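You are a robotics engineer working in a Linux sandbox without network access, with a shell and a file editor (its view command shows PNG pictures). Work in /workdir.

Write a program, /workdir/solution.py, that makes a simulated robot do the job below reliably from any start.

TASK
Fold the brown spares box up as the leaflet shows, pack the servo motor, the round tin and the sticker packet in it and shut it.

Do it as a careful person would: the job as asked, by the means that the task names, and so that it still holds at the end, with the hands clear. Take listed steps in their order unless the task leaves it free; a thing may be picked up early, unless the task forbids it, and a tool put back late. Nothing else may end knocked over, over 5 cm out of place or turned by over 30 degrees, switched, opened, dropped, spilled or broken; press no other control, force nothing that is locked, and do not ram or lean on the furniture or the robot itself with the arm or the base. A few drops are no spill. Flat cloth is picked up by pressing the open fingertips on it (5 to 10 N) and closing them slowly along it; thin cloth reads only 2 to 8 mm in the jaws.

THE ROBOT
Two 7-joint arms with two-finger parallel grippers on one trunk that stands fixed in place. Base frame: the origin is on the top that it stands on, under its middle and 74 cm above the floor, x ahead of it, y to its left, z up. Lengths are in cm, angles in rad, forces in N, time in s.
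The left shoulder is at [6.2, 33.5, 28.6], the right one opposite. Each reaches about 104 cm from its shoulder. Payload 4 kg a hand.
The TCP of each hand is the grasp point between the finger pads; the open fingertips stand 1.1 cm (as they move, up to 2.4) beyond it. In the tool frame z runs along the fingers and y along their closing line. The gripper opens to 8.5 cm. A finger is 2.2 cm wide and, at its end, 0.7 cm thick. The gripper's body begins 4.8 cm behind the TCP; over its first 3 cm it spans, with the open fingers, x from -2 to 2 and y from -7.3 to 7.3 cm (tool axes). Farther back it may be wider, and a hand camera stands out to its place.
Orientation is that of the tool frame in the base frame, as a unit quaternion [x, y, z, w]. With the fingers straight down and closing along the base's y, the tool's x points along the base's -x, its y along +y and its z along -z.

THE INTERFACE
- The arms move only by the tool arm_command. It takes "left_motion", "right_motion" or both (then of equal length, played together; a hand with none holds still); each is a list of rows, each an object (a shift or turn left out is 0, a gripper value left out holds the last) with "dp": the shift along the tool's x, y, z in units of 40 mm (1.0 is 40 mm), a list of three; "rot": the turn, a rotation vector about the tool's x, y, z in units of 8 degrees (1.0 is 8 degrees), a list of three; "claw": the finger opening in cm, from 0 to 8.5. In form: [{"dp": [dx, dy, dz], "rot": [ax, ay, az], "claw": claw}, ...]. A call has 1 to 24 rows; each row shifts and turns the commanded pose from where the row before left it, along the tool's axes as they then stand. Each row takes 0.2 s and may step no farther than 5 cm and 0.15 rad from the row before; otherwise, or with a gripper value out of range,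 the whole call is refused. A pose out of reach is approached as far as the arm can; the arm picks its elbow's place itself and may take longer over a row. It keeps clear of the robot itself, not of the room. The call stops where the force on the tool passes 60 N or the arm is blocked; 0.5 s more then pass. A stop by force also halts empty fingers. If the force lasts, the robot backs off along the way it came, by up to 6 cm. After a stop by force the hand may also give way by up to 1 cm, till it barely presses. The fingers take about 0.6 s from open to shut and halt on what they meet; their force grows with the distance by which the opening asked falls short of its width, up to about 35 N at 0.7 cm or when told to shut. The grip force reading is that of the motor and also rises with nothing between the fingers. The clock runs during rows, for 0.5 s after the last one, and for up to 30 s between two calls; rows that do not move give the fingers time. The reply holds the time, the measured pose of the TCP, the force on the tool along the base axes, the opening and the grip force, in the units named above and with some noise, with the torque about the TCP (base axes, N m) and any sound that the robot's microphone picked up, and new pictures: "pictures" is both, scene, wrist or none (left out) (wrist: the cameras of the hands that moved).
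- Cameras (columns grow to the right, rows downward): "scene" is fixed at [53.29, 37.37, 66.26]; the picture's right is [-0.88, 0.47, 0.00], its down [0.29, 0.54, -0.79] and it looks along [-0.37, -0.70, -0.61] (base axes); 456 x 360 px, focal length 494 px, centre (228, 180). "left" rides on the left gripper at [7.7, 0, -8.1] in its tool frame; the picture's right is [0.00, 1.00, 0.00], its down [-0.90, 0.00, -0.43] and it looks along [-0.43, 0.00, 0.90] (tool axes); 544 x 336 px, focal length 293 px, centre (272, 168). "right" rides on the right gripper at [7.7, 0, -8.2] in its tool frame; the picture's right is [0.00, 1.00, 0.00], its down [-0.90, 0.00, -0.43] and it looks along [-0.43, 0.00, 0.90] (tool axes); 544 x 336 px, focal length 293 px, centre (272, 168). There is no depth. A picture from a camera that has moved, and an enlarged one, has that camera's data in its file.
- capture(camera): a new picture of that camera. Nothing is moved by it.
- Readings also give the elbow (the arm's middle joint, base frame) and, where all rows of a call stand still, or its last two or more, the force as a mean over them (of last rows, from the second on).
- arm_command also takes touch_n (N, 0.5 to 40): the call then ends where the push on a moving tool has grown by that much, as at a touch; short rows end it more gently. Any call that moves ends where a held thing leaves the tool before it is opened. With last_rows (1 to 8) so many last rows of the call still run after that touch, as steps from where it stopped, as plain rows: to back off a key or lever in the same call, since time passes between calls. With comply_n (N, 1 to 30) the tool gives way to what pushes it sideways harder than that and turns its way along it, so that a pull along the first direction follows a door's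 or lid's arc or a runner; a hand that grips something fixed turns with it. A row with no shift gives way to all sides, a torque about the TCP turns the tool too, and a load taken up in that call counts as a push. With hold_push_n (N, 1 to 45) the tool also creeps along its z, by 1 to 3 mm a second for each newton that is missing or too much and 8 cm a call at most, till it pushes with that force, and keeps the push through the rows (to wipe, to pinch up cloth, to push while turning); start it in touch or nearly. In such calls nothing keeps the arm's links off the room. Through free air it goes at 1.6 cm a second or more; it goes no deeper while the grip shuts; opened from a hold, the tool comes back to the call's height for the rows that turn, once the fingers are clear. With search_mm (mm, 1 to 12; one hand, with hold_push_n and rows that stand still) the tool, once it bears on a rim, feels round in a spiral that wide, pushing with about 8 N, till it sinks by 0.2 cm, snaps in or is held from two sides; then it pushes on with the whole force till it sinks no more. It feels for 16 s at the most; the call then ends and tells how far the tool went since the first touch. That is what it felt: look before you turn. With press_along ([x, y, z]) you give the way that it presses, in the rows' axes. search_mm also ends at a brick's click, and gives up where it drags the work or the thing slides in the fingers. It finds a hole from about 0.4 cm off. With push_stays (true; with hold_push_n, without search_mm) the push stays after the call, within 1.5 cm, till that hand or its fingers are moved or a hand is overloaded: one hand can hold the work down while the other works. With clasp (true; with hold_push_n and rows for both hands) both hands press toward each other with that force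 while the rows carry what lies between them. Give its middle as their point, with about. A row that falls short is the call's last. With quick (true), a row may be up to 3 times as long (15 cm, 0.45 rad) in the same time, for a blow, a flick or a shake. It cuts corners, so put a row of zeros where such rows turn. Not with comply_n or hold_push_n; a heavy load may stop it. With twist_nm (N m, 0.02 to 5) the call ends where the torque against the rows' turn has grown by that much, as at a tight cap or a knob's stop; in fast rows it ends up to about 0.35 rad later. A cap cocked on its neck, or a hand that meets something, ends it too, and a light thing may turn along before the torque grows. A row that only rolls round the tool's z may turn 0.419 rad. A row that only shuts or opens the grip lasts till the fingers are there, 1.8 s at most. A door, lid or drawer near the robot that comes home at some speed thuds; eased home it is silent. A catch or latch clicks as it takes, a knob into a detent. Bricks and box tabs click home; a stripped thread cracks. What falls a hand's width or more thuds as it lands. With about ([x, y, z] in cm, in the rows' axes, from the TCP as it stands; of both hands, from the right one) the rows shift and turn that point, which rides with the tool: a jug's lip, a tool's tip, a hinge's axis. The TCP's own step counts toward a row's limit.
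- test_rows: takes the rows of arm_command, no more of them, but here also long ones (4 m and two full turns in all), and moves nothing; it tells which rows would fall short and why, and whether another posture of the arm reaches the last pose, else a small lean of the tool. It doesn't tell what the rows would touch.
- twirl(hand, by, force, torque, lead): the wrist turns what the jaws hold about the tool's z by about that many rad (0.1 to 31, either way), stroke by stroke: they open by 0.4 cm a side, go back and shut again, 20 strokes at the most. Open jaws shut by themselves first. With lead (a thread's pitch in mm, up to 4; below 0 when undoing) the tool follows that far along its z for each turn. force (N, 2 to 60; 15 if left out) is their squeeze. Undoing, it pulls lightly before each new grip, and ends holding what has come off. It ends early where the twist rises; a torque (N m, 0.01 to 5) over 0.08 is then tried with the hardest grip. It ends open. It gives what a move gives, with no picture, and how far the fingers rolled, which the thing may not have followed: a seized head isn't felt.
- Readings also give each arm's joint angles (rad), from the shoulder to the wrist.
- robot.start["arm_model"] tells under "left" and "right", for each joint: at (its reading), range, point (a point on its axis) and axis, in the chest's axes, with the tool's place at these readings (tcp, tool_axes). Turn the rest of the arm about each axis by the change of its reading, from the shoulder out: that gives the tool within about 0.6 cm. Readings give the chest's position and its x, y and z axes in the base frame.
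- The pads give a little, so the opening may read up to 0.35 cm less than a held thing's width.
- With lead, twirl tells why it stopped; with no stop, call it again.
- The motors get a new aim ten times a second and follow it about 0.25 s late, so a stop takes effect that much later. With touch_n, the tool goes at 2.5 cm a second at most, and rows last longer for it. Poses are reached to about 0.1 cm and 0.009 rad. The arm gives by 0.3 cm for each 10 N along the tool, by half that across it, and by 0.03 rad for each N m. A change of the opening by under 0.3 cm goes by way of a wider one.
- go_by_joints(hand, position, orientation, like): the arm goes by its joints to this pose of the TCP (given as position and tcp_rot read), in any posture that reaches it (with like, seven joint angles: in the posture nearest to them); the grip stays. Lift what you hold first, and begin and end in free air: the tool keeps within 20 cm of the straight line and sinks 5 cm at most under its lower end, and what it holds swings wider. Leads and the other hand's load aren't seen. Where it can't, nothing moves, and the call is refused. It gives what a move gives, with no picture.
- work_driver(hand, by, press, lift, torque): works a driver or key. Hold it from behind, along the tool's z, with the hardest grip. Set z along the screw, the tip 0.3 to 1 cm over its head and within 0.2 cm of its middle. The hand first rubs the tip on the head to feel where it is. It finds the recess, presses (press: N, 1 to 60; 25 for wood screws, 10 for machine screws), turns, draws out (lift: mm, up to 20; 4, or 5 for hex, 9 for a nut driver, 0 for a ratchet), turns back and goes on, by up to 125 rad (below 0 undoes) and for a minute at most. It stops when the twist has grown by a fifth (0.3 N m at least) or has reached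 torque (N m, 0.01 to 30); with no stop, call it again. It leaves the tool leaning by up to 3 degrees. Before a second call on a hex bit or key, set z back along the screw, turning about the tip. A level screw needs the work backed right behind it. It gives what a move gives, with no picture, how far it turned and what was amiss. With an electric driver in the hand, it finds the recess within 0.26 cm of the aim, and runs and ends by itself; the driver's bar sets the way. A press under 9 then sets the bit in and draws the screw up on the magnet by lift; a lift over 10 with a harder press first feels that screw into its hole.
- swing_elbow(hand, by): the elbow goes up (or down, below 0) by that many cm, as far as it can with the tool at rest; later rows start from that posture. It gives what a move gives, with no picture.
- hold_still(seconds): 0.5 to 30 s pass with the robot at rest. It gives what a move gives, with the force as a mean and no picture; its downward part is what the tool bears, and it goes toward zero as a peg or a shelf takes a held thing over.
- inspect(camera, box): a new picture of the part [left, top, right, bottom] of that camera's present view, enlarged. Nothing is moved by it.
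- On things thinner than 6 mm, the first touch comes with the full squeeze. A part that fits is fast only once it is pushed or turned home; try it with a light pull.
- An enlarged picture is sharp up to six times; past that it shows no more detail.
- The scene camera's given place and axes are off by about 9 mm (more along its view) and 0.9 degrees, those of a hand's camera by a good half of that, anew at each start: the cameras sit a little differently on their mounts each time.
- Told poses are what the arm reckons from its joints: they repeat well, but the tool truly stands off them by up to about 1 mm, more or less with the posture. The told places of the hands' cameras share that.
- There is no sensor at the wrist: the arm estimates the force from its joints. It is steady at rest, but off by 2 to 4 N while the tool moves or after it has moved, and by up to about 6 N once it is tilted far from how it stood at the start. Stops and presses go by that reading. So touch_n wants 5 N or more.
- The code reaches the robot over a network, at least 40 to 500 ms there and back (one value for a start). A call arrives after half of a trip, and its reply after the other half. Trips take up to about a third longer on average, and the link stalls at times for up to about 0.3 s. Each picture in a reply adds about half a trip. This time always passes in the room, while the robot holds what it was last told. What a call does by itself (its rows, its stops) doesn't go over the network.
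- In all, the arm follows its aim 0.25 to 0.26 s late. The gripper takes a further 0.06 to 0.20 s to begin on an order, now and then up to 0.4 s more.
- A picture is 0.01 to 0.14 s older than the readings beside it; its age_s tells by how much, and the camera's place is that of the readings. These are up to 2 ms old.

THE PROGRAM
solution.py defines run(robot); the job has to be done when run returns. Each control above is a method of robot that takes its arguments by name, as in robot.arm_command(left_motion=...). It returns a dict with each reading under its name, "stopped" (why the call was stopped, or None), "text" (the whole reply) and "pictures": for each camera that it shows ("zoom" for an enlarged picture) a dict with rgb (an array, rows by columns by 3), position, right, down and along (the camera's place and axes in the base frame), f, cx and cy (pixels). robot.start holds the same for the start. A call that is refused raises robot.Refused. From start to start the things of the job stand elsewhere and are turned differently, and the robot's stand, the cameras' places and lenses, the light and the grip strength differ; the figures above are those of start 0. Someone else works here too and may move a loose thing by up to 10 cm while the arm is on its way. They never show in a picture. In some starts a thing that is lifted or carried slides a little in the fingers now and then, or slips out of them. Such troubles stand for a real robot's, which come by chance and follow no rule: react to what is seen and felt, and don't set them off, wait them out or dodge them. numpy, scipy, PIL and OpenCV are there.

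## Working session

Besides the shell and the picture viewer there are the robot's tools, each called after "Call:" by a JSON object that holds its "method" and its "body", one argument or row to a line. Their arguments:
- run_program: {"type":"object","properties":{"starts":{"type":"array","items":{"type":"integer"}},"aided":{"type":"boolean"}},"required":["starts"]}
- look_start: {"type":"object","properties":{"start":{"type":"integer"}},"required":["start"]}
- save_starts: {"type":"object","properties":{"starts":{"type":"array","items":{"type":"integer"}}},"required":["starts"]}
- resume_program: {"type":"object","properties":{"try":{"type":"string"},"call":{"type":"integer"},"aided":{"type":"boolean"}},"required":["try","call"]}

Start 0 reads:
time_s: 0.0
left_position: [54.33, -0.13, 29.69]
left_tcp_rot: [0.0, 1.0, 0.0, 0.0]
left_ft_force: [0.0, 0.0, 0.0]
left_ft_torque: [0.0, 0.0, 0.0]
left_opening: 8.51
left_grasp_force: 0.0
left_joint angles: [0.457, 0.73, -0.358, 0.862, 0.236, 1.583, 2.416]
left_elbow: [31.32, 21.2, 60.11]
right_position: [49.57, -56.57, 25.77]
right_tcp_rot: [0.0, 1.0, 0.0, 0.0]
right_ft_force: [0.0, 0.0, 0.0]
right_ft_torque: [0.0, 0.0, 0.0]
right_opening: 8.51
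right_grasp_force: 0.0
right_joint angles: [-0.159, 0.511, 0.555, 1.401, -0.271, 1.306, -2.414]
right_elbow: [26.51, -36.9, 65.09]
chest position: [-0.0, 0.01, 28.57]
chest axes: [[1.0, 0.0, 0.0], [0.0, 1.0, 0.0], [0.0, 0.0, 1.0]]
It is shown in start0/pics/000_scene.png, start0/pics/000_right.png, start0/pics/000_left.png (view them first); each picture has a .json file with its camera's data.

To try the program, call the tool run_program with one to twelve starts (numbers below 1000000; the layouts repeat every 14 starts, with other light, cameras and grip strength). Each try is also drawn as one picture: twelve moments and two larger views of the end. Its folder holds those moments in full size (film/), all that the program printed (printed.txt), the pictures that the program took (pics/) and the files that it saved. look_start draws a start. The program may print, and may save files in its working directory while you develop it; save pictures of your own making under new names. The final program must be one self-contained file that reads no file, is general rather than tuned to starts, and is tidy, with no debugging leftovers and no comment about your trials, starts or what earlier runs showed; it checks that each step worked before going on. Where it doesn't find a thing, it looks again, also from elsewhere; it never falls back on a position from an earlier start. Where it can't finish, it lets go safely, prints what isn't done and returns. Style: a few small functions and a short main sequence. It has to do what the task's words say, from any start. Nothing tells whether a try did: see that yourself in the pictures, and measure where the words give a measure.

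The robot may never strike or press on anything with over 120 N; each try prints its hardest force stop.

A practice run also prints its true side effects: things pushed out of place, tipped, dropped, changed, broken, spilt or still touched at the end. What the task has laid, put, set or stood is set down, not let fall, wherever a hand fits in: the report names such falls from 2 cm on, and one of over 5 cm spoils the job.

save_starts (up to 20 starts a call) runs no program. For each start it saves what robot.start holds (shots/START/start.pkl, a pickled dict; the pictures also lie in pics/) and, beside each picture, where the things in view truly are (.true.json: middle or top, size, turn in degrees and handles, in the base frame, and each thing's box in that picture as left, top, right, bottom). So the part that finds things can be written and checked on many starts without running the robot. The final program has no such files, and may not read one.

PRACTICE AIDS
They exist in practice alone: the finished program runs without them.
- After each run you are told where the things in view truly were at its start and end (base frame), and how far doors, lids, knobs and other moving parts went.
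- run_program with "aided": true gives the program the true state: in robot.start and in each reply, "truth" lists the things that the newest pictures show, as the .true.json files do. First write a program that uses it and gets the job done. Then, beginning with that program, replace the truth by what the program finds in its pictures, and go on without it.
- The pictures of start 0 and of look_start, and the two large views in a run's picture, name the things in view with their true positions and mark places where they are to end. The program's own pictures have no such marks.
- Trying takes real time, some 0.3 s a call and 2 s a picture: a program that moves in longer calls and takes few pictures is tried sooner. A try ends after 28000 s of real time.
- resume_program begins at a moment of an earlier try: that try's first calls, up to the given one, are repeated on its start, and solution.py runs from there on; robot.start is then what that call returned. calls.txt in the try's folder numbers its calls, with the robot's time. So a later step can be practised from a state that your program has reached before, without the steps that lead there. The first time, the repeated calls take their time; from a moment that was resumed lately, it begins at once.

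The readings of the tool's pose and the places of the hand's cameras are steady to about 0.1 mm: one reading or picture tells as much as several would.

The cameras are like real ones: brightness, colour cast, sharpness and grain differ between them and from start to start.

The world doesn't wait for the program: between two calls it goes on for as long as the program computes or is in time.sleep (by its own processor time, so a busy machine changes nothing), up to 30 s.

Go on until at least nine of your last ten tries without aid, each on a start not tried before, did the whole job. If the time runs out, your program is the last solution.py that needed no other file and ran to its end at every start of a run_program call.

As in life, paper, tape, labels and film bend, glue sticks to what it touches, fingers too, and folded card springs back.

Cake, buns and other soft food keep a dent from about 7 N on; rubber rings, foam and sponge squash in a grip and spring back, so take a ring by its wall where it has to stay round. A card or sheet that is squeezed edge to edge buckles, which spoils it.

```bash
cd /workdir; ls -laR . | head -50; cat start0/pics/*.json; nproc; free -g; python3 -V; pip list 2>/dev/null
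```

```text
.:
total 16
drwxr-xr-x  4 agent agent 4096 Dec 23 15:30 .
drwxr-xr-x 22 root  root  4096 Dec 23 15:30 ..
drwxr-xr-x  2 agent agent 4096 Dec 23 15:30 pics
drwxr-xr-x  3 agent agent 4096 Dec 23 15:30 start0

./pics:
total 8
drwxr-xr-x 2 agent agent 4096 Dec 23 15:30 .
drwxr-xr-x 4 agent agent 4096 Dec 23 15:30 ..

./start0:
total 12
drwxr-xr-x 3 agent agent 4096 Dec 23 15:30 .
drwxr-xr-x 4 agent agent 4096 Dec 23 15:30 ..
drwxr-xr-x 2 agent agent 4096 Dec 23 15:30 pics

./start0/pics:
total 772
drwxr-xr-x 2 agent agent   4096 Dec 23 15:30 .
drwxr-xr-x 3 agent agent   4096 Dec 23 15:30 ..
-rw-r--r-- 1 agent agent    190 Jan  1  1970 000_left.json
-rw-r--r-- 1 agent agent 288829 Jan  1  1970 000_left.png
-rw-r--r-- 1 agent agent    187 Jan  1  1970 000_right.json
-rw-r--r-- 1 agent agent 198178 Jan  1  1970 000_right.png
-rw-r--r-- 1 agent agent    195 Jan  1  1970 000_scene.json
-rw-r--r-- 1 agent agent 276575 Jan  1  1970 000_scene.png
{"position": [46.6, -0.18, 37.82], "right": [-0.002, 1.0, -0.0005], "down": [0.9029, 0.002, 0.4298], "along": [0.4298, 0.0004, -0.9029], "f": 292.7, "cx": 272.0, "cy": 168.0, "age_s": 0.022}{"position": [41.91, -56.55, 33.9], "right": [-0.0015, 1.0, 0.0], "down": [0.903, 0.0014, 0.4296], "along": [0.4296, 0.0007, -0.903], "f": 292.7, "cx": 272.0, "cy": 168.0, "age_s": 0.023}{"position": [53.29, 37.37, 66.26], "right": [-0.8823, 0.4707, 0.0], "down": [0.2877, 0.5394, -0.7914], "along": [-0.3725, -0.6982, -0.6113], "f": 494.5, "cx": 228.0, "cy": 180.0, "age_s": 0.043}2
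               total        used        free      shared  buff/cache   available
Mem:               3           0           3           0           0           3
Swap:              0           0           0
Python 3.13.15
```

View /workdir/start0/pics/000_scene.png

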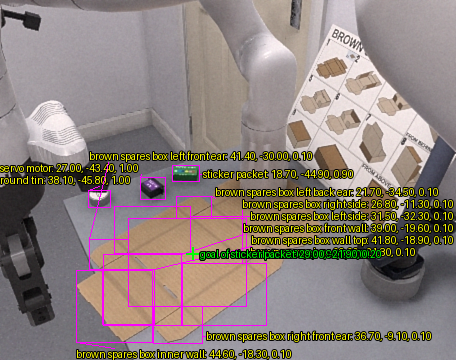

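View /workdir/start0/pics/000_right.png

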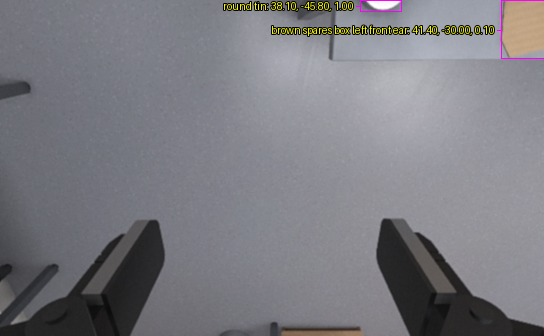

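View /workdir/start0/pics/000_left.png

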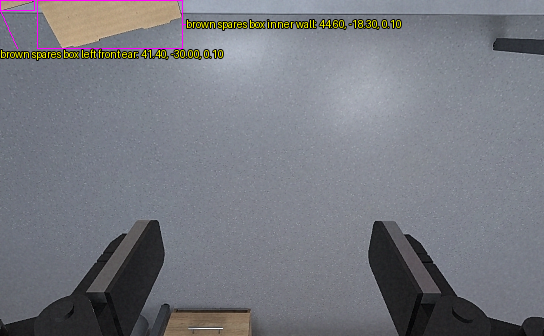

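Call:
{"method": "save_starts", "body": {
  "starts": [0,1,2,3,4,5,6,7,8,9,10,11,12,13]
}}

```text
shots/0: start.pkl, pics/000_scene.true.json, pics/000_right.true.json, pics/000_left.true.json
shots/1: start.pkl, pics/000_scene.true.json, pics/000_right.true.json, pics/000_left.true.json
shots/2: start.pkl, pics/000_scene.true.json, pics/000_right.true.json, pics/000_left.true.json
shots/3: start.pkl, pics/000_scene.true.json, pics/000_right.true.json, pics/000_left.true.json
shots/4: start.pkl, pics/000_scene.true.json, pics/000_right.true.json, pics/000_left.true.json
shots/5: start.pkl, pics/000_scene.true.json, pics/000_right.true.json, pics/000_left.true.json
shots/6: start.pkl, pics/000_scene.true.json, pics/000_right.true.json, pics/000_left.true.json
shots/7: start.pkl, pics/000_scene.true.json, pics/000_right.true.json, pics/000_left.true.json
shots/8: start.pkl, pics/000_scene.true.json, pics/000_right.true.json, pics/000_left.true.json
shots/9: start.pkl, pics/000_scene.true.json, pics/000_right.true.json, pics/000_left.true.json
shots/10: start.pkl, pics/000_scene.true.json, pics/000_right.true.json, pics/000_left.true.json
shots/11: start.pkl, pics/000_scene.true.json, pics/000_right.true.json, pics/000_left.true.json
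shots/12: start.pkl, pics/000_scene.true.json, pics/000_right.true.json, pics/000_left.true.json
shots/13: start.pkl, pics/000_scene.true.json, pics/000_right.true.json, pics/000_left.true.json
```

```bash
cd /workdir; ls shots/0 shots/0/pics; cat shots/0/pics/000_scene.true.json; echo; python3 -c "
import pickle
d=pickle.load(open('shots/0/start.pkl','rb'))
for k,v in d.items():
    if k=='pictures':
        for c,p in v.items(): print(c,{a:(b if a!='rgb' else b.shape) for a,b in p.items()})
    else: print(k,':',v)
"; python3 -c "import cv2,scipy,numpy;print(cv2.__version__,scipy.__version__,numpy.__version__)"; python3 -c "import matplotlib"; python3 -c "import mujoco"; python3 -c "import torch"; which gcc g++
```

```text
shots/0:
pics
start.pkl

shots/0/pics:
000_left.json
000_left.png
000_left.true.json
000_right.json
000_right.png
000_right.true.json
000_scene.json
000_scene.png
000_scene.true.json
{"time_s": 0.0, "things": [{"name": "brown spares box", "centre": [29.2, -21.8, 0.1], "size": [16.2, 14.9, 0.2], "yaw": 103.0, "tilt": 0, "foot_top_z": [0.0, 0.2], "box": [128, 218, 246, 306]}, {"name": "servo motor", "centre": [27.0, -43.4, 1.0], "size": [5.4, 4.2, 2.0], "yaw": 102.0, "tilt": 0, "foot_top_z": [0.0, 2.0], "box": [140, 177, 165, 199]}, {"name": "brown spares box inside", "top": [29.0, -21.9, 0.2], "size": [13.6, 11.6], "yaw": 103.0}, {"name": "round tin", "centre": [38.1, -45.8, 1.0], "size": [4.3, 4.3, 2.0], "yaw": -90.0, "tilt": 0, "foot_top_z": [0.0, 2.0], "box": [88, 190, 110, 207]}, {"name": "sticker packet", "centre": [18.7, -44.9, 0.9], "size": [5.5, 3.6, 1.8], "yaw": 147.0, "tilt": 0, "foot_top_z": [0.0, 1.8], "box": [172, 165, 199, 181]}, {"name": "brown spares box right front ear", "centre": [36.7, -9.1, 0.1], "handles": [[39.0, -9.0, 0.1]], "moves":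 "turns", "axis": [0.22, -0.98, 0.0], "pivot": [33.8, -9.7, 0.1], "now": -0.0, "shut_open": [90.0, 0.0], "box": [153, 306, 202, 343]}, {"name": "brown spares box inner wall", "centre": [44.6, -18.3, 0.1], "handles": [[46.4, -17.9, 0.1]], "moves": "turns", "axis": [0.22, -0.98, 0.0], "pivot": [42.1, -18.9, 0.1], "now": -0.0, "shut_open": [90.0, 0.0], "box": [76, 270, 152, 342]}, {"name": "brown spares box wall top", "centre": [41.8, -18.9, 0.1], "moves": "turns", "axis": [0.22, -0.98, 0.0], "pivot": [41.6, -19.0, 0.1], "now": -0.0, "shut_open": [90.0, 0.0], "box": [102, 269, 154, 324]}, {"name": "brown spares box left front ear", "centre": [41.4, -30.0, 0.1], "handles": [[43.4, -28.5, 0.1]], "moves": "turns", "axis": [0.22, -0.98, 0.0], "pivot": [38.6, -30.8, 0.1], "now": -0.0, "shut_open": [90.0, 0.0], "box": [89, 239, 128, 269]}, {"name": "brown spares box front wall", "centre": [39.0, -19.6, 0.1], "moves": "turns", "axis": [0.22, -0.98, 0.0], "pivot": [36.4, -20.2, 0.1], "now": -0.0, "shut_open": [90.0, 0.0], "box": [103, 254, 181, 325]}, {"name": "brown spares box left side", "centre": [31.5, -32.3, 0.1], "moves": "turns", "axis": [-0.98, -0.22, 0.0], "pivot": [31.0, -29.7, 0.1], "now": -0.0, "shut_open": [90.0, 0.0], "box": [114, 206, 190, 253]}, {"name": "brown spares box right side", "centre": [26.8, -11.3, 0.1], "moves": "turns", "axis": [0.98, 0.22, 0.0], "pivot": [27.4, -13.9, 0.1], "now": -0.0, "shut_open": [90.0, 0.0], "box": [182, 263, 266, 325]}, {"name": "brown spares box left back ear", "centre": [21.7, -34.5, 0.1], "handles": [[19.4, -34.0, 0.1]], "moves": "turns", "axis": [-0.22, 0.98, 0.0], "pivot": [24.5, -34.0, 0.1], "now": 0.0, "shut_open": [90.0, 0.0], "box": [176, 196, 211, 218]}]}
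stopped : None
text : time_s: 0.0
left_position: [54.33, -0.13, 29.69]
left_tcp_rot: [0.0, 1.0, 0.0, 0.0]
left_ft_force: [0.0, 0.0, 0.0]
left_ft_torque: [0.0, 0.0, 0.0]
left_opening: 8.51
left_grasp_force: 0.0
left_joint angles: [0.457, 0.73, -0.358, 0.862, 0.236, 1.583, 2.416]
left_elbow: [31.32, 21.2, 60.11]
right_position: [49.57, -56.57, 25.77]
right_tcp_rot: [0.0, 1.0, 0.0, 0.0]
right_ft_force: [0.0, 0.0, 0.0]
right_ft_torque: [0.0, 0.0, 0.0]
right_opening: 8.51
right_grasp_force: 0.0
right_joint angles: [-0.159, 0.511, 0.555, 1.401, -0.271, 1.306, -2.414]
right_elbow: [26.51, -36.9, 65.09]
chest position: [-0.0, 0.01, 28.57]
chest axes: [[1.0, 0.0, 0.0], [0.0, 1.0, 0.0], [0.0, 0.0, 1.0]]
time_s : 0.0
left_position : [54.33, -0.13, 29.69]
left_tcp_rot : [0.0, 1.0, 0.0, 0.0]
left_ft_force : [0.0, 0.0, 0.0]
left_ft_torque : [0.0, 0.0, 0.0]
left_opening : 8.51
left_grasp_force : 0.0
left_joint angles : [0.457, 0.73, -0.358, 0.862, 0.236, 1.583, 2.416]
left_elbow : [31.32, 21.2, 60.11]
right_position : [49.57, -56.57, 25.77]
right_tcp_rot : [0.0, 1.0, 0.0, 0.0]
right_ft_force : [0.0, 0.0, 0.0]
right_ft_torque : [0.0, 0.0, 0.0]
right_opening : 8.51
right_grasp_force : 0.0
right_joint angles : [-0.159, 0.511, 0.555, 1.401, -0.271, 1.306, -2.414]
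right_elbow : [26.51, -36.9, 65.09]
chest position : [-0.0, 0.01, 28.57]
chest axes : [[1.0, 0.0, 0.0], [0.0, 1.0, 0.0], [0.0, 0.0, 1.0]]
scene {'position': array([53.29, 37.37, 66.26]), 'right': array([-0.8823,  0.4707,  0.    ]), 'down': array([ 0.2877,  0.5394, -0.7914]), 'along': array([-0.3725, -0.6982, -0.6113]), 'f': 494.5, 'cx': 228.0, 'cy': 180.0, 'age_s': 0.043, 'rgb': (360, 456, 3)}
right {'position': array([ 41.91, -56.55,  33.9 ]), 'right': array([-0.0015,  1.    ,  0.    ]), 'down': array([0.903 , 0.0014, 0.4296]), 'along': array([ 4.296e-01,  7.000e-04, -9.030e-01]), 'f': 292.7, 'cx': 272.0, 'cy': 168.0, 'age_s': 0.023, 'rgb': (336, 544, 3)}
left {'position': array([46.6 , -0.18, 37.82]), 'right': array([-2.e-03,  1.e+00, -5.e-04]), 'down': array([0.9029, 0.002 , 0.4298]), 'along': array([ 4.298e-01,  4.000e-04, -9.029e-01]), 'f': 292.7, 'cx': 272.0, 'cy': 168.0, 'age_s': 0.022, 'rgb': (336, 544, 3)}
arm_model : {'left': {'at': [0.4564, 0.7292, -0.35849, 0.86132, 0.23579, 1.58266, 2.41536], 'range': [[-3.05433, 3.05433], [-2.19911, 2.19911], [-3.05433, 3.05433], [0.03491, 2.53073], [-3.05433, 3.05433], [-2.04204, 2.04204], [-3.05433, 3.05433]], 'point': [[6.0, 33.0, -12.83], [6.24, 33.48, 0.0], [19.1, 27.88, 15.69], [31.27, 21.23, 31.53], [46.45, 6.94, 31.93], [54.36, -0.11, 32.06], [54.35, -0.13, 15.32]], 'axis': [[0.0, 0.0, -1.0], [0.4408, 0.8976, 0.0], [0.5981, -0.2937, 0.7457], [0.6476, 0.7253, -0.2338], [0.7478, -0.6638, 0.0123], [0.6638, 0.7479, -0.0001], [0.0002, -0.0003, -1.0]], 'slides': [False, False, False, False, False, False, False], 'tcp': [54.35, -0.13, 1.11], 'tool_axes': [[-1.0, -0.0002, -0.0002], [-0.0002, 1.0, -0.0003], [0.0002, -0.0003, -1.0]]}, 'right': {'at': [-0.15865, 0.51103, 0.55554, 1.40115, -0.27053, 1.30551, -2.41449], 'range':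 [[-3.05433, 3.05433], [-2.19911, 2.19911], [-3.05433, 3.05433], [0.03491, 2.53073], [-3.05433, 3.05433], [-2.04204, 2.04204], [-3.05433, 3.05433]], 'point': [[6.0, -33.0, -12.83], [5.92, -33.53, 0.0], [15.97, -35.79, 18.35], [26.51, -36.92, 36.54], [41.9, -49.81, 30.91], [49.55, -56.6, 28.13], [49.56, -56.58, 11.39]], 'axis': [[0.0, 0.0, 1.0], [0.158, 0.9874, 0.0], [-0.4829, 0.0773, -0.8723], [0.5885, 0.7662, -0.2579], [-0.7207, 0.6418, 0.2623], [0.6651, 0.7468, 0.0], [0.0001, 0.0, 1.0]], 'slides': [False, False, False, False, False, False, False], 'tcp': [49.56, -56.58, -2.82], 'tool_axes': [[-1.0, 0.0005, 0.0001], [0.0005, 1.0, 0.0], [-0.0001, 0.0, -1.0]]}}
4.12.0 1.16.1 2.3.5Traceback (most recent call last):
  File "<string>", line 1, in <module>
    import matplotlib
ModuleNotFoundError: No module named 'matplotlib'
Traceback (most recent call last):
  File "<string>", line 1, in <module>
    import torch
ModuleNotFoundError: No module named 'torch'
which: no gcc in (/usr/local/sbin:/usr/local/bin:/usr/sbin:/usr/bin:/sbin:/bin)
which: no g++ in (/usr/local/sbin:/usr/local/bin:/usr/sbin:/usr/bin:/sbin:/bin)
```

```bash
cd /workdir; python3 -c "
import cv2,numpy as np
ims=[cv2.imread(f'shots/{i}/pics/000_scene.png') for i in range(14)]
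print([i.shape for i in ims])
ims=[cv2.resize(i,(456,360)) for i in ims]
ims+= [np.zeros_like(ims[0])]*2
cv2.imwrite('pics/all_scene.png',np.vstack([np.hstack(ims[r*4:r*4+4]) for r in range(4)]))
"
```

```text
[(360, 456, 3), (360, 456, 3), (360, 456, 3), (360, 456, 3), (360, 456, 3), (360, 456, 3), (360, 456, 3), (360, 456, 3), (360, 456, 3), (360, 456, 3), (360, 456, 3), (360, 456, 3), (360, 456, 3), (360, 456, 3)]
```

View /workdir/pics/all_scene.png

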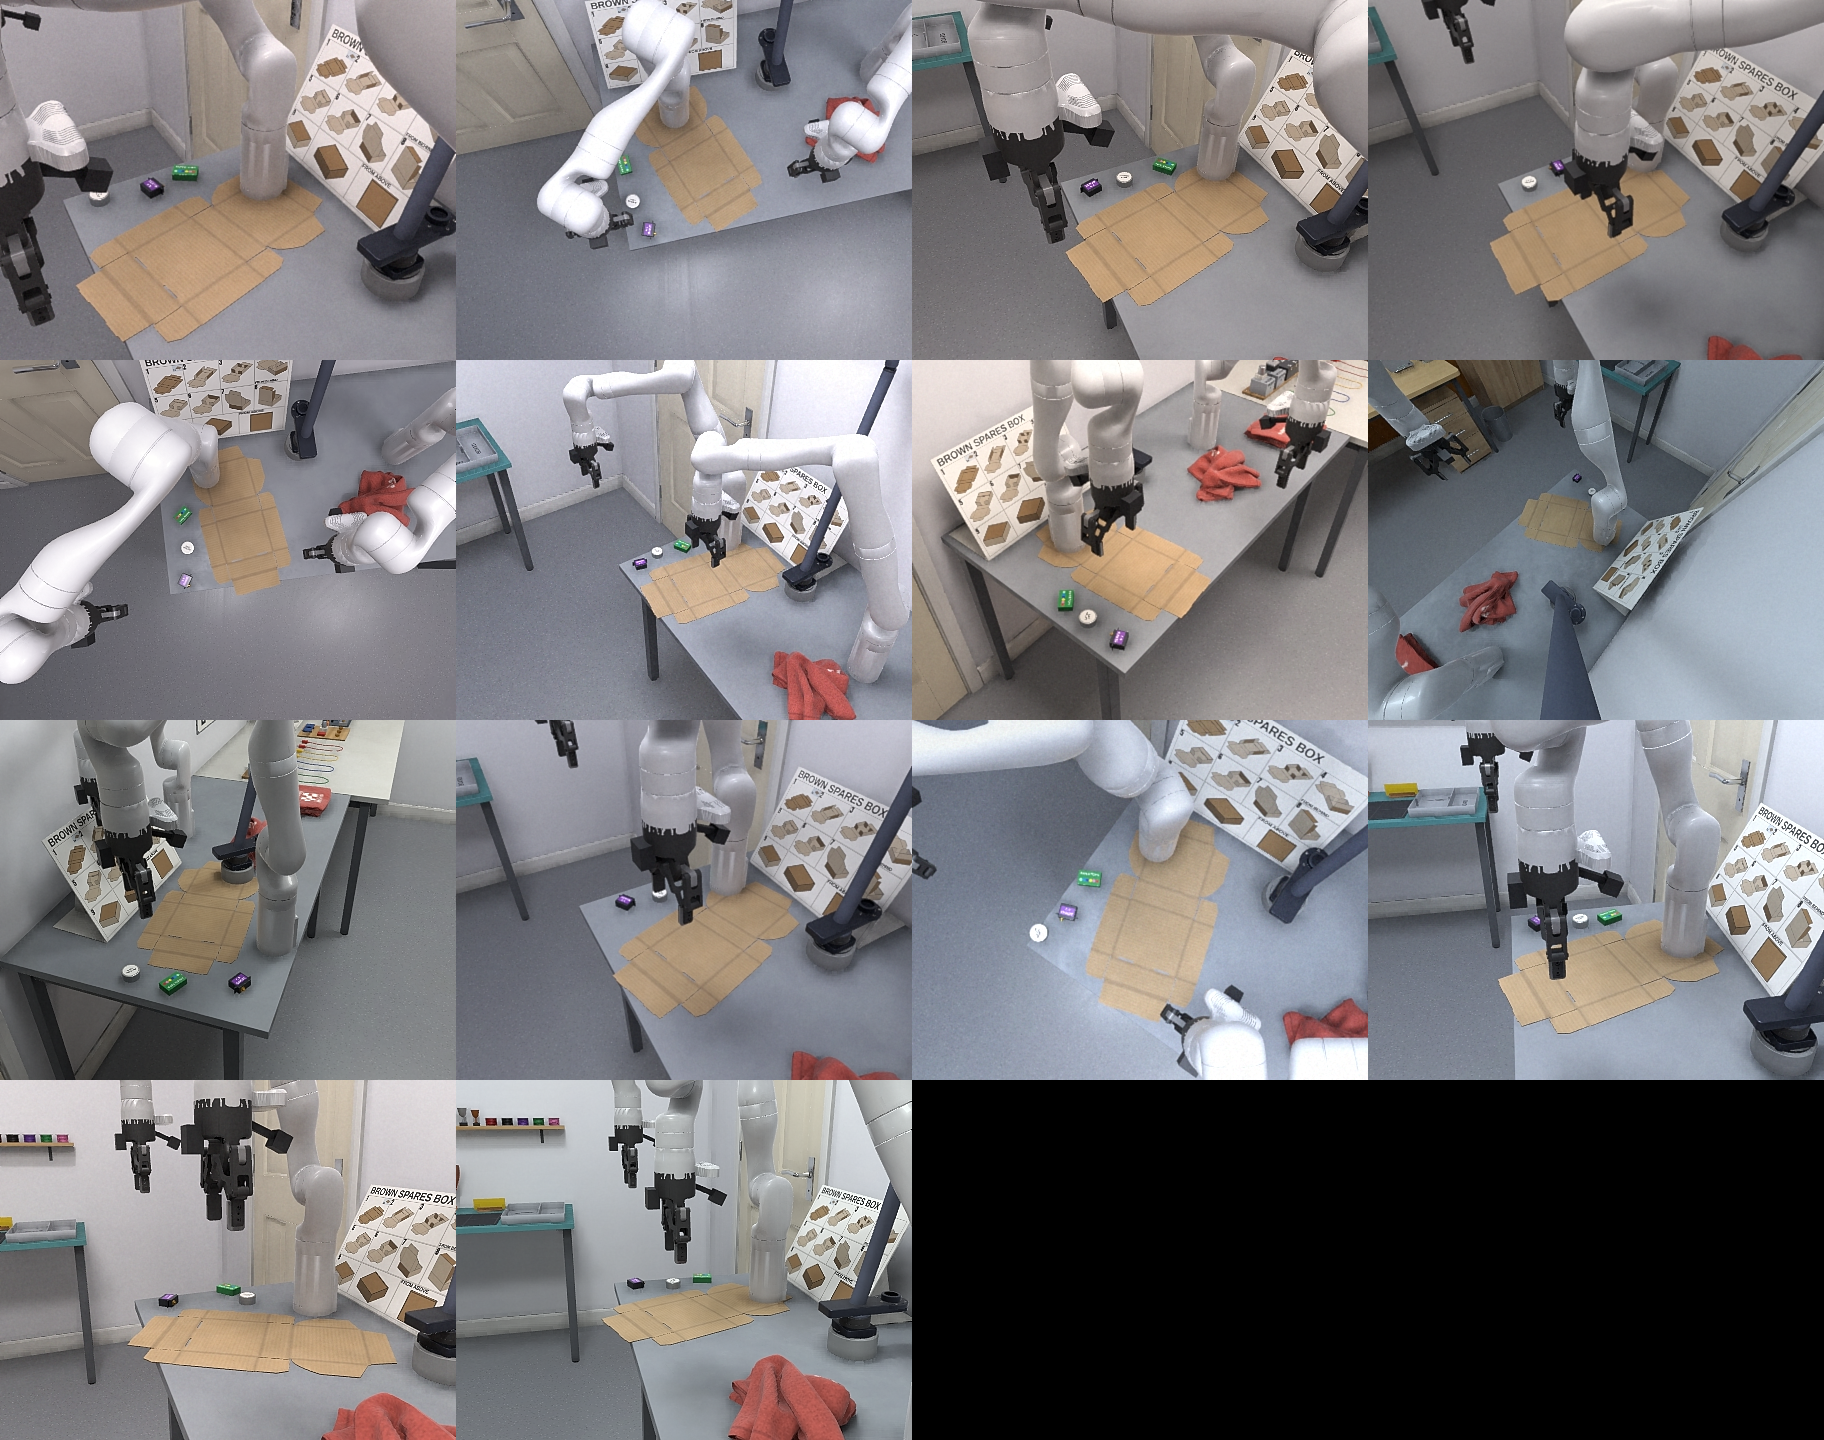

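```bash
cd /workdir; python3 -c "
import pickle,json
for s in range(14):
    d=pickle.load(open(f'shots/{s}/start.pkl','rb'))
    print('=====',s,'L',d['left_position'],d['left_tcp_rot'],'R',d['right_position'],d['right_tcp_rot'],'chest',d['chest position'], 'base', d['arm_model']['left']['point'][0], d['arm_model']['right']['point'][0])
    print('  cam',d['pictures']['scene']['position'],d['pictures']['scene']['f'], d['pictures']['left']['f'])
    seen={}
    for c in ['scene','left','right']:
        for t in json.load(open(f'shots/{s}/pics/000_{c}.true.json'))['things']:
            seen[t['name']]=t
    for n,t in seen.items():
        if 'size' in t: print('  ',n,t.get('centre',t.get('top')),t['size'],t.get('yaw'))
    print('   parts:',[n.replace('brown spares box ','') for n,t in seen.items() if 'size' not in t])
"
```

```text
===== 0 L [54.33, -0.13, 29.69] [0.0, 1.0, 0.0, 0.0] R [49.57, -56.57, 25.77] [0.0, 1.0, 0.0, 0.0] chest [-0.0, 0.01, 28.57] base [6.0, 33.0, -12.83] [6.0, -33.0, -12.83]
  cam [53.29 37.37 66.26] 494.5 292.7
   brown spares box [29.2, -21.8, 0.1] [16.2, 14.9, 0.2] 103.0
   servo motor [27.0, -43.4, 1.0] [5.4, 4.2, 2.0] 102.0
   brown spares box inside [29.0, -21.9, 0.2] [13.6, 11.6] 103.0
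   round tin [38.1, -45.8, 1.0] [4.3, 4.3, 2.0] -90.0
   sticker packet [18.7, -44.9, 0.9] [5.5, 3.6, 1.8] 147.0
   parts: ['right front ear', 'inner wall', 'wall top', 'left front ear', 'front wall', 'left side', 'right side', 'left back ear']
===== 1 L [37.48, -3.31, 24.2] [0.0, 1.0, 0.0, 0.0] R [41.91, -56.63, 30.43] [0.0, 1.0, 0.0, 0.0] chest [-0.01, 0.01, 28.59] base [6.0, 33.0, -12.83] [6.0, -33.0, -12.83]
  cam [ 59.16 -41.46 133.84] 450.6 292.7
   brown spares box [25.2, -27.7, 0.1] [16.2, 14.9, 0.2] 110.0
   servo motor [40.3, -48.0, 1.0] [5.4, 4.2, 2.0] -19.0
   brown spares box inside [25.1, -27.7, 0.2] [13.6, 11.6] 110.0
   round tin [30.9, -51.2, 1.0] [4.3, 4.3, 2.0] -116.0
   sticker packet [19.1, -51.6, 0.9] [5.5, 3.6, 1.8] -176.0
   parts: ['right front ear', 'inner wall', 'wall top', 'front wall', 'right side', 'red t-shirt', 'left front ear', 'left side', 'right back ear', 'left back ear', 'back wall']
===== 2 L [54.13, -4.37, 32.42] [0.0, 1.0, 0.001, -0.001] R [48.62, -55.23, 27.36] [-0.001, 1.0, 0.0, 0.0] chest [0.0, -0.01, 28.58] base [6.0, 33.0, -12.83] [6.0, -33.0, -12.83]
  cam [57.92 33.89 71.25] 404.4 292.7
   brown spares box [30.6, -19.0, 0.1] [16.2, 14.9, 0.2] 102.0
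   servo motor [38.6, -39.1, 1.0] [5.4, 4.2, 2.0] -164.0
   brown spares box inside [30.5, -19.0, 0.2] [13.6, 11.6] 102.0
   round tin [29.8, -38.2, 1.0] [4.3, 4.3, 2.0] 153.0
   sticker packet [17.9, -38.8, 0.9] [5.5, 3.6, 1.8] -51.0
   parts: ['inner wall', 'right front ear', 'wall top', 'front wall', 'left front ear', 'left side', 'right side', 'left back ear']
===== 3 L [37.2, -5.51, 25.97] [0.0, 1.0, 0.001, 0.0] R [43.1, -56.93, 32.6] [0.0, 1.0, 0.0, 0.002] chest [-0.01, 0.01, 28.59] base [6.0, 33.0, -12.83] [6.0, -33.0, -12.83]
  cam [59.53 28.18 75.56] 375.8 292.7
   brown spares box [34.7, -20.5, 0.1] [16.2, 14.9, 0.2] 91.0
   servo motor [28.8, -41.4, 1.0] [5.4, 4.2, 2.0] -92.0
   brown spares box inside [34.6, -20.5, 0.2] [13.6, 11.6] 91.0
   round tin [37.8, -39.8, 1.0] [4.3, 4.3, 2.0] -11.0
   parts: ['right side', 'right front ear', 'right back ear', 'front wall', 'wall top', 'back wall', 'inner wall', 'right lid wing', 'left side', 'left front ear', 'lid', 'left back ear']
===== 4 L [37.5, -3.08, 23.66] [0.0, 1.0, 0.0, 0.0] R [44.77, -60.07, 31.33] [0.0, 1.0, 0.001, 0.0] chest [-0.01, -0.0, 28.58] base [6.0, 33.0, -12.83] [6.0, -33.0, -12.83]
  cam [ 38.73 -29.33 104.87] 309.7 292.7
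   brown spares box [28.8, -22.8, 0.1] [16.2, 14.9, 0.2] 98.0
   servo motor [41.0, -44.0, 1.0] [5.4, 4.2, 2.0] -32.0
   brown spares box inside [28.7, -22.8, 0.2] [13.6, 11.6] 98.0
   round tin [30.2, -42.2, 1.0] [4.3, 4.3, 2.0] -117.0
   sticker packet [19.0, -42.6, 0.9] [5.5, 3.6, 1.8] -51.0
   parts: ['right front ear', 'right side', 'front wall', 'wall top', 'inner wall', 'right back ear', 'back wall', 'left front ear', 'red t-shirt', 'left side', 'right lid wing']
===== 5 L [37.45, -3.68, 33.53] [0.0, 1.0, 0.0, 0.0] R [44.95, -60.38, 28.11] [0.0, 1.0, -0.001, 0.001] chest [-0.01, 0.01, 28.58] base [6.0, 33.0, -12.83] [6.0, -33.0, -12.83]
  cam [ 95.47  74.66 122.72] 494.5 292.7
   brown spares box [26.9, -21.1, 0.1] [16.2, 14.9, 0.2] 82.0
   servo motor [38.7, -40.2, 1.0] [5.4, 4.2, 2.0] 166.0
   brown spares box inside [26.7, -21.1, 0.2] [13.6, 11.6] 82.0
   round tin [30.8, -41.7, 1.0] [4.3, 4.3, 2.0] 123.0
   sticker packet [21.2, -39.7, 0.9] [5.5, 3.6, 1.8] 115.0
   parts: ['right front ear', 'right side', 'front wall', 'wall top', 'right back ear', 'inner wall', 'left front ear', 'back wall', 'left side', 'right lid wing']
===== 6 L [53.87, -7.21, 31.46] [0.001, 1.0, 0.0, 0.0] R [38.23, -49.12, 33.22] [-0.001, 1.0, -0.001, 0.001] chest [0.01, -0.01, 28.59] base [6.0, 33.0, -12.83] [6.0, -33.0, -12.83]
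  cam [ 85.04 -98.89  97.22] 494.5 292.7
   brown spares box [26.9, -28.7, 0.1] [16.2, 14.9, 0.2] 94.0
   servo motor [38.4, -49.7, 1.0] [5.4, 4.2, 2.0] 115.0
   brown spares box inside [26.7, -28.7, 0.2] [13.6, 11.6] 94.0
   round tin [28.9, -49.8, 1.0] [4.3, 4.3, 2.0] 124.0
   sticker packet [20.7, -49.1, 0.9] [5.5, 3.6, 1.8] -49.0
   parts: ['left front ear', 'left side', 'right front ear', 'inner wall', 'front wall', 'wall top', 'left back ear', 'right side', 'back wall']
===== 7 L [53.65, -8.6, 29.65] [0.0, 1.0, 0.0, 0.0] R [47.57, -58.23, 24.4] [0.0, 1.0, 0.001, 0.0] chest [0.01, -0.01, 28.58] base [6.0, 33.0, -12.83] [6.0, -33.0, -12.83]
  cam [-12.08  -4.62  78.81] 172.3 292.7
   brown spares box [29.0, -25.6, 0.1] [16.2, 14.9, 0.2] 117.0
   servo motor [38.6, -50.0, 1.0] [5.4, 4.2, 2.0] -85.0
   brown spares box inside [28.9, -25.7, 0.2] [13.6, 11.6] 117.0
   round tin [26.2, -48.5, 1.0] [4.3, 4.3, 2.0] 65.0
   parts: ['inner wall', 'front wall', 'right front ear', 'left side', 'left front ear', 'left back ear', 'right side']
===== 8 L [41.67, 43.41, 33.04] [0.0, 1.0, 0.0, 0.0] R [37.54, 1.03, 25.66] [0.0, 1.0, 0.0, -0.001] chest [-0.01, 0.01, 28.57] base [6.0, 33.0, -12.83] [6.0, -33.0, -12.83]
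  cam [ 57.33 115.16  84.66] 494.5 292.7
   brown spares box [19.9, 16.3, 0.1] [16.2, 14.9, 0.2] 140.0
   servo motor [20.5, 42.2, 1.0] [5.4, 4.2, 2.0] 19.0
   brown spares box inside [19.8, 16.2, 0.2] [13.6, 11.6] 140.0
   round tin [42.2, 27.6, 1.0] [4.3, 4.3, 2.0] 11.0
   sticker packet [34.4, 35.1, 0.9] [5.5, 3.6, 1.8] 19.0
   leaflet [34.3, -7.0, 13.8] [42.0, 17.4, 27.5] -139.0
   parts: ['left side', 'left back ear', 'left front ear', 'left lid wing', 'back wall', 'front wall', 'wall top', 'inner wall', 'lid', 'right front ear']
===== 9 L [37.23, -5.5, 26.71] [0.0, 1.0, 0.0, 0.0] R [37.76, -57.91, 34.13] [0.0, 1.0, 0.0, 0.0] chest [-0.0, -0.01, 28.6] base [6.0, 33.0, -12.83] [6.0, -33.0, -12.83]
  cam [58.65 36.16 64.69] 379.5 292.7
   brown spares box [25.9, -15.9, 0.1] [16.2, 14.9, 0.2] 106.0
   servo motor [33.8, -39.2, 1.0] [5.4, 4.2, 2.0] 120.0
   brown spares box inside [25.8, -15.9, 0.2] [13.6, 11.6] 106.0
   round tin [24.7, -37.4, 1.0] [4.3, 4.3, 2.0] 89.0
   parts: ['right front ear', 'wall top', 'inner wall', 'front wall', 'right side', 'left front ear', 'left side', 'right back ear', 'back wall', 'left back ear', 'right lid wing', 'lid']
===== 10 L [37.34, -4.56, 23.77] [0.001, 1.0, -0.001, 0.0] R [40.7, -63.3, 31.47] [0.0, 1.0, 0.0, 0.0] chest [0.01, 0.0, 28.59] base [6.0, 33.0, -12.83] [6.0, -33.0, -12.83]
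  cam [ 34.49 -19.81 104.06] 423.4 292.7
   brown spares box [26.1, -20.7, 0.1] [16.2, 14.9, 0.2] 106.0
   servo motor [33.0, -41.1, 1.0] [5.4, 4.2, 2.0] -68.0
   brown spares box inside [26.0, -20.7, 0.2] [13.6, 11.6] 106.0
   round tin [40.7, -43.9, 1.0] [4.3, 4.3, 2.0] -127.0
   sticker packet [22.9, -41.7, 0.9] [5.5, 3.6, 1.8] 119.0
   parts: ['right front ear', 'inner wall', 'wall top', 'front wall', 'right side', 'left front ear', 'right back ear', 'left side', 'back wall', 'left back ear', 'right lid wing']
===== 11 L [37.38, -4.18, 23.29] [0.0, 1.0, 0.0, 0.0] R [45.85, -51.53, 31.72] [0.0, 1.0, 0.0, 0.0] chest [-0.01, -0.01, 28.56] base [6.0, 33.0, -12.83] [6.0, -33.0, -12.83]
  cam [40.15 46.34 58.11] 436.2 292.7
   brown spares box [28.2, -26.9, 0.1] [16.2, 14.9, 0.2] 107.0
   servo motor [38.0, -48.4, 1.0] [5.4, 4.2, 2.0] 120.0
   brown spares box inside [28.1, -26.9, 0.2] [13.6, 11.6] 107.0
   round tin [27.6, -47.3, 1.0] [4.3, 4.3, 2.0] -157.0
   sticker packet [19.8, -48.0, 0.9] [5.5, 3.6, 1.8] -157.0
   parts: ['right front ear', 'right side', 'inner wall', 'wall top', 'front wall', 'red t-shirt', 'right back ear', 'left front ear', 'left side', 'back wall', 'left back ear']
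===== 12 L [37.28, -5.14, 27.75] [0.0, 1.0, 0.0, 0.0] R [41.79, -52.26, 28.72] [0.0, 1.0, -0.001, 0.0] chest [-0.0, -0.01, 28.56] base [6.0, 33.0, -12.83] [6.0, -33.0, -12.83]
  cam [54.2  50.8  36.57] 421.6 292.7
   brown spares box [29.9, -25.9, 0.1] [16.2, 14.9, 0.2] 60.0
   servo motor [37.1, -48.5, 1.0] [5.4, 4.2, 2.0] 53.0
   brown spares box inside [29.8, -25.8, 0.2] [13.6, 11.6] 60.0
   round tin [18.7, -43.1, 1.0] [4.3, 4.3, 2.0] 145.0
   sticker packet [20.6, -51.9, 0.9] [5.5, 3.6, 1.8] -57.0
   parts: ['right side', 'right back ear', 'left front ear', 'right front ear', 'inner wall', 'right lid wing', 'wall top', 'back wall', 'front wall', 'left side', 'red t-shirt']
===== 13 L [37.49, -3.22, 23.26] [0.0, 1.0, 0.0, 0.0] R [39.94, -49.66, 30.4] [0.001, 1.0, 0.0, 0.0] chest [-0.01, 0.0, 28.57] base [6.0, 33.0, -12.83] [6.0, -33.0, -12.83]
  cam [55.08 85.5  48.44] 494.5 292.7
   brown spares box [30.7, -26.9, 0.1] [16.2, 14.9, 0.2] 109.0
   servo motor [39.0, -50.0, 1.0] [5.4, 4.2, 2.0] 110.0
   brown spares box inside [30.6, -27.0, 0.2] [13.6, 11.6] 109.0
   round tin [28.7, -47.3, 1.0] [4.3, 4.3, 2.0] -131.0
   sticker packet [19.2, -50.5, 0.9] [5.5, 3.6, 1.8] -15.0
   parts: ['right front ear', 'right side', 'wall top', 'inner wall', 'front wall', 'left side', 'red t-shirt', 'left front ear', 'right back ear', 'left back ear', 'back wall']
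```

```bash
cd /workdir; python3 -c "
import cv2,numpy as np
a=cv2.imread('shots/12/pics/000_scene.png')[90:260,320:456]
b=cv2.imread('shots/10/pics/000_scene.png')[0:180,230:456]
c=cv2.imread('shots/4/pics/000_scene.png')[0:90,130:300]
out=np.zeros((1400,1700,3),np.uint8)
a=cv2.resize(a,None,fx=5,fy=5,interpolation=cv2.INTER_CUBIC);b=cv2.resize(b,None,fx=4.4,fy=4.4,interpolation=cv2.INTER_CUBIC);c=cv2.resize(c,None,fx=6,fy=6,interpolation=cv2.INTER_CUBIC)
out[:a.shape[0],:a.shape[1]]=a;out[:b.shape[0],700:700+b.shape[1]]=b;out[855:855+c.shape[0],:c.shape[1]]=c
cv2.imwrite('pics/leaf.png',out)
"
```

```text
(no output)
```

View /workdir/pics/leaf.png

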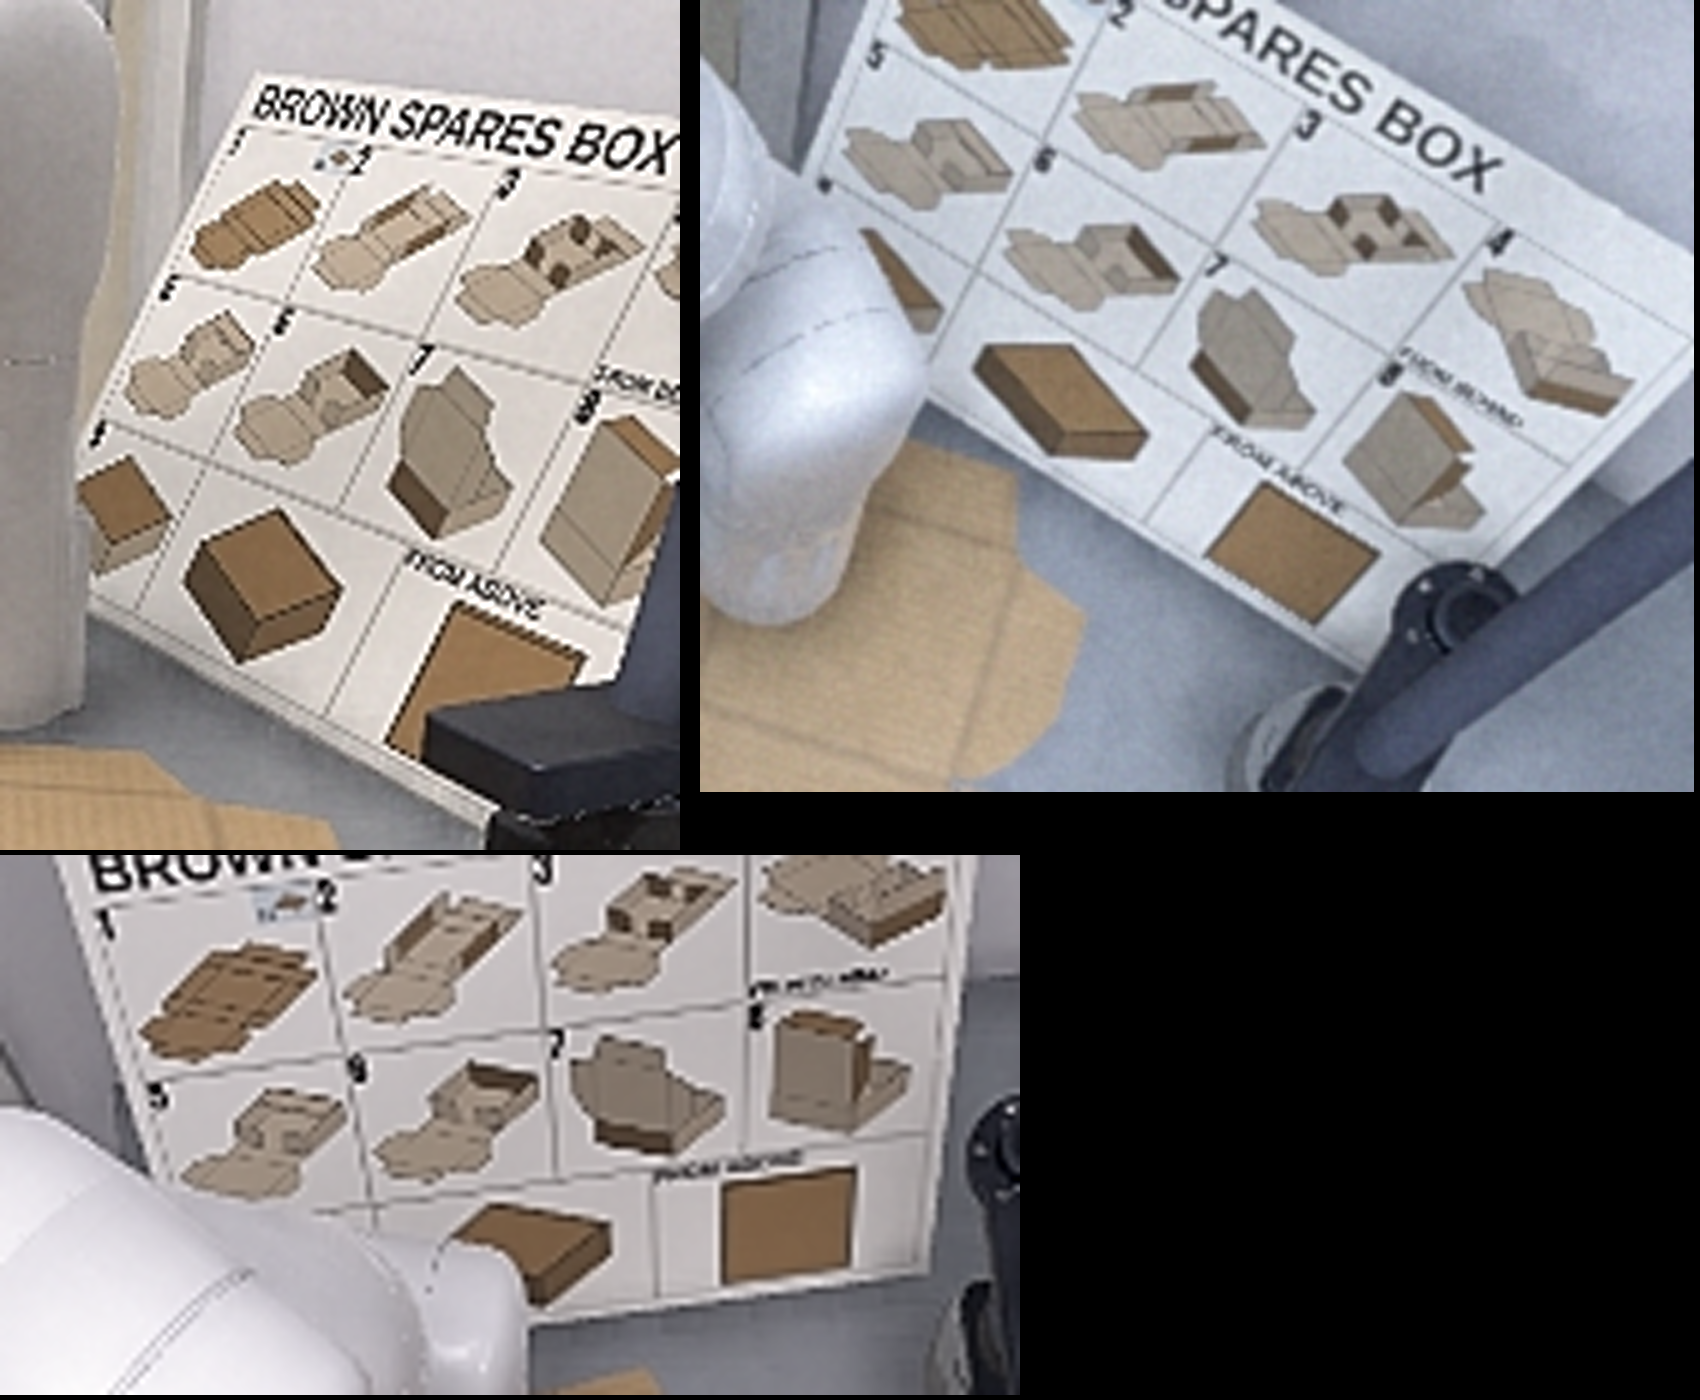

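```bash
mkdir -p /workdir/dev && cd /workdir && cat > dev/lib0.py <<'EOF'
import numpy as np, cv2, pickle, json
from scipy.spatial.transform import Rotation as Rot
np.set_printoptions(precision=2, suppress=True, linewidth=160)
A = lambda *v: np.array(v, float)
def unit(v): v=np.array(v,float); return v/np.linalg.norm(v)
def frame(z, y):
    z=unit(z); y=np.array(y,float); y=unit(y-z*(y@z)); return np.column_stack([np.cross(y,z),y,z])
def rotv(ax,deg): return Rot.from_rotvec(unit(ax)*np.radians(deg)).as_matrix()
DOWN=frame((0,0,-1),(0,1,0))
class Rig:
    def __init__(s, robot):
        s.robot=robot; s.last=dict(robot.start); s.n=0
    def call(s, name, **kw):
        r=getattr(s.robot,name)(**kw); s.last.update(r); s.n+=1; return r
    def pose(s,h):
        return np.array(s.last[h+'_position'],float), Rot.from_quat(s.last[h+'_tcp_rot']).as_matrix()
    def force(s,h): return np.array(s.last[h+'_ft_force'])
    def rows(s,h,path,step=3.0,turn=0.13):
        p,R=s.pose(h); rows=[]
        for w in path:
            q,Q=np.array(w[0],float),w[1]
            rv=Rot.from_matrix(R.T@Q).as_rotvec()
            n=max(1,int(np.ceil(max(np.linalg.norm(q-p)/step,np.linalg.norm(rv)/turn))))
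            d=(q-p)/n
            for i in range(n):
                row={'dp':(R.T@d/4).tolist(),'rot':(np.degrees(rv/n)/8).tolist()}
                if len(w)>2 and w[2] is not None: row['claw']=float(w[2])
                rows.append(row); R=R@Rot.from_rotvec(rv/n).as_matrix()
            p,R=q,Q
        return rows
    def go(s,h,path,step=3.0,turn=0.13,**kw):
        rows=s.rows(h,path,step,turn)
        for i in range(0,len(rows),24):
            r=s.call('arm_command',**{h+'_motion':rows[i:i+24]},**kw)
            if r['stopped']: print('   stopped:',r['stopped']); break
        p,R=s.pose(h)
        print(f"[{s.n}] t={s.last['time_s']:.1f} {h} at {p} err {p-np.array(path[-1][0])} rot err {np.degrees(Rot.from_matrix(R.T@path[-1][1]).magnitude()):.1f} F {s.force(h)} open {s.last[h+'_opening']} g {s.last[h+'_grasp_force']}")
        return r
    def snap(s,cam,name=None,box=None):
        r=s.call('capture',camera=cam) if box is None else s.call('inspect',camera=cam,box=[int(b) for b in box])
        pic=r['pictures'][cam if box is None else 'zoom']
        if name:
            cv2.imwrite(name+'.png',pic['rgb'][:,:,::-1])
            pickle.dump((pic,r.get('truth')),open(name+'.pkl','wb'))
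        return pic
def truth(r):
    t=r.get('truth') or []
    if isinstance(t,dict): t=t.get('things',t)
    return {x['name'].replace('brown spares box ',''):x for x in t}
EOF
cat > dev/e1.py <<'EOF'
def run(robot):
    g=Rig(robot)
    print([m for m in dir(robot) if not m.startswith('_')])
    print(type(robot.start['truth']))
    T=truth(robot.start); c=np.array(T['brown spares box']['centre'])
    g.snap('scene','z_scene1',(300,90,456,250))
    r=g.go('left',[(c+A(-3,2,32),DOWN@rotv((0,1,0),25.5))])
    print(r['text']); print(r.keys())
    g.snap('left','top1')
    print(g.last['truth'])
    for i,b in enumerate([(136,0,408,168),(136,84,408,252),(136,168,408,336)]):
        g.snap('left',f'top1_z{i}',b)
    print(g.last['text'])
    R=frame((-0.6,-0.1,-0.8),(0,1,0))
    g.go('left',[(A(22,-14,32),R)])
    g.snap('left','leaf1')
    g.snap('left','leaf2',(100,0,444,212))
    g.snap('scene','sc2')
EOF
cat > dev/mk.sh <<'EOF'
#!/bin/bash
cd /workdir; cat "$@" > solution.py; python3 -m py_compile solution.py
EOF
chmod +x dev/mk.sh; dev/mk.sh dev/lib0.py dev/e1.py
```

```text
(no output)
```

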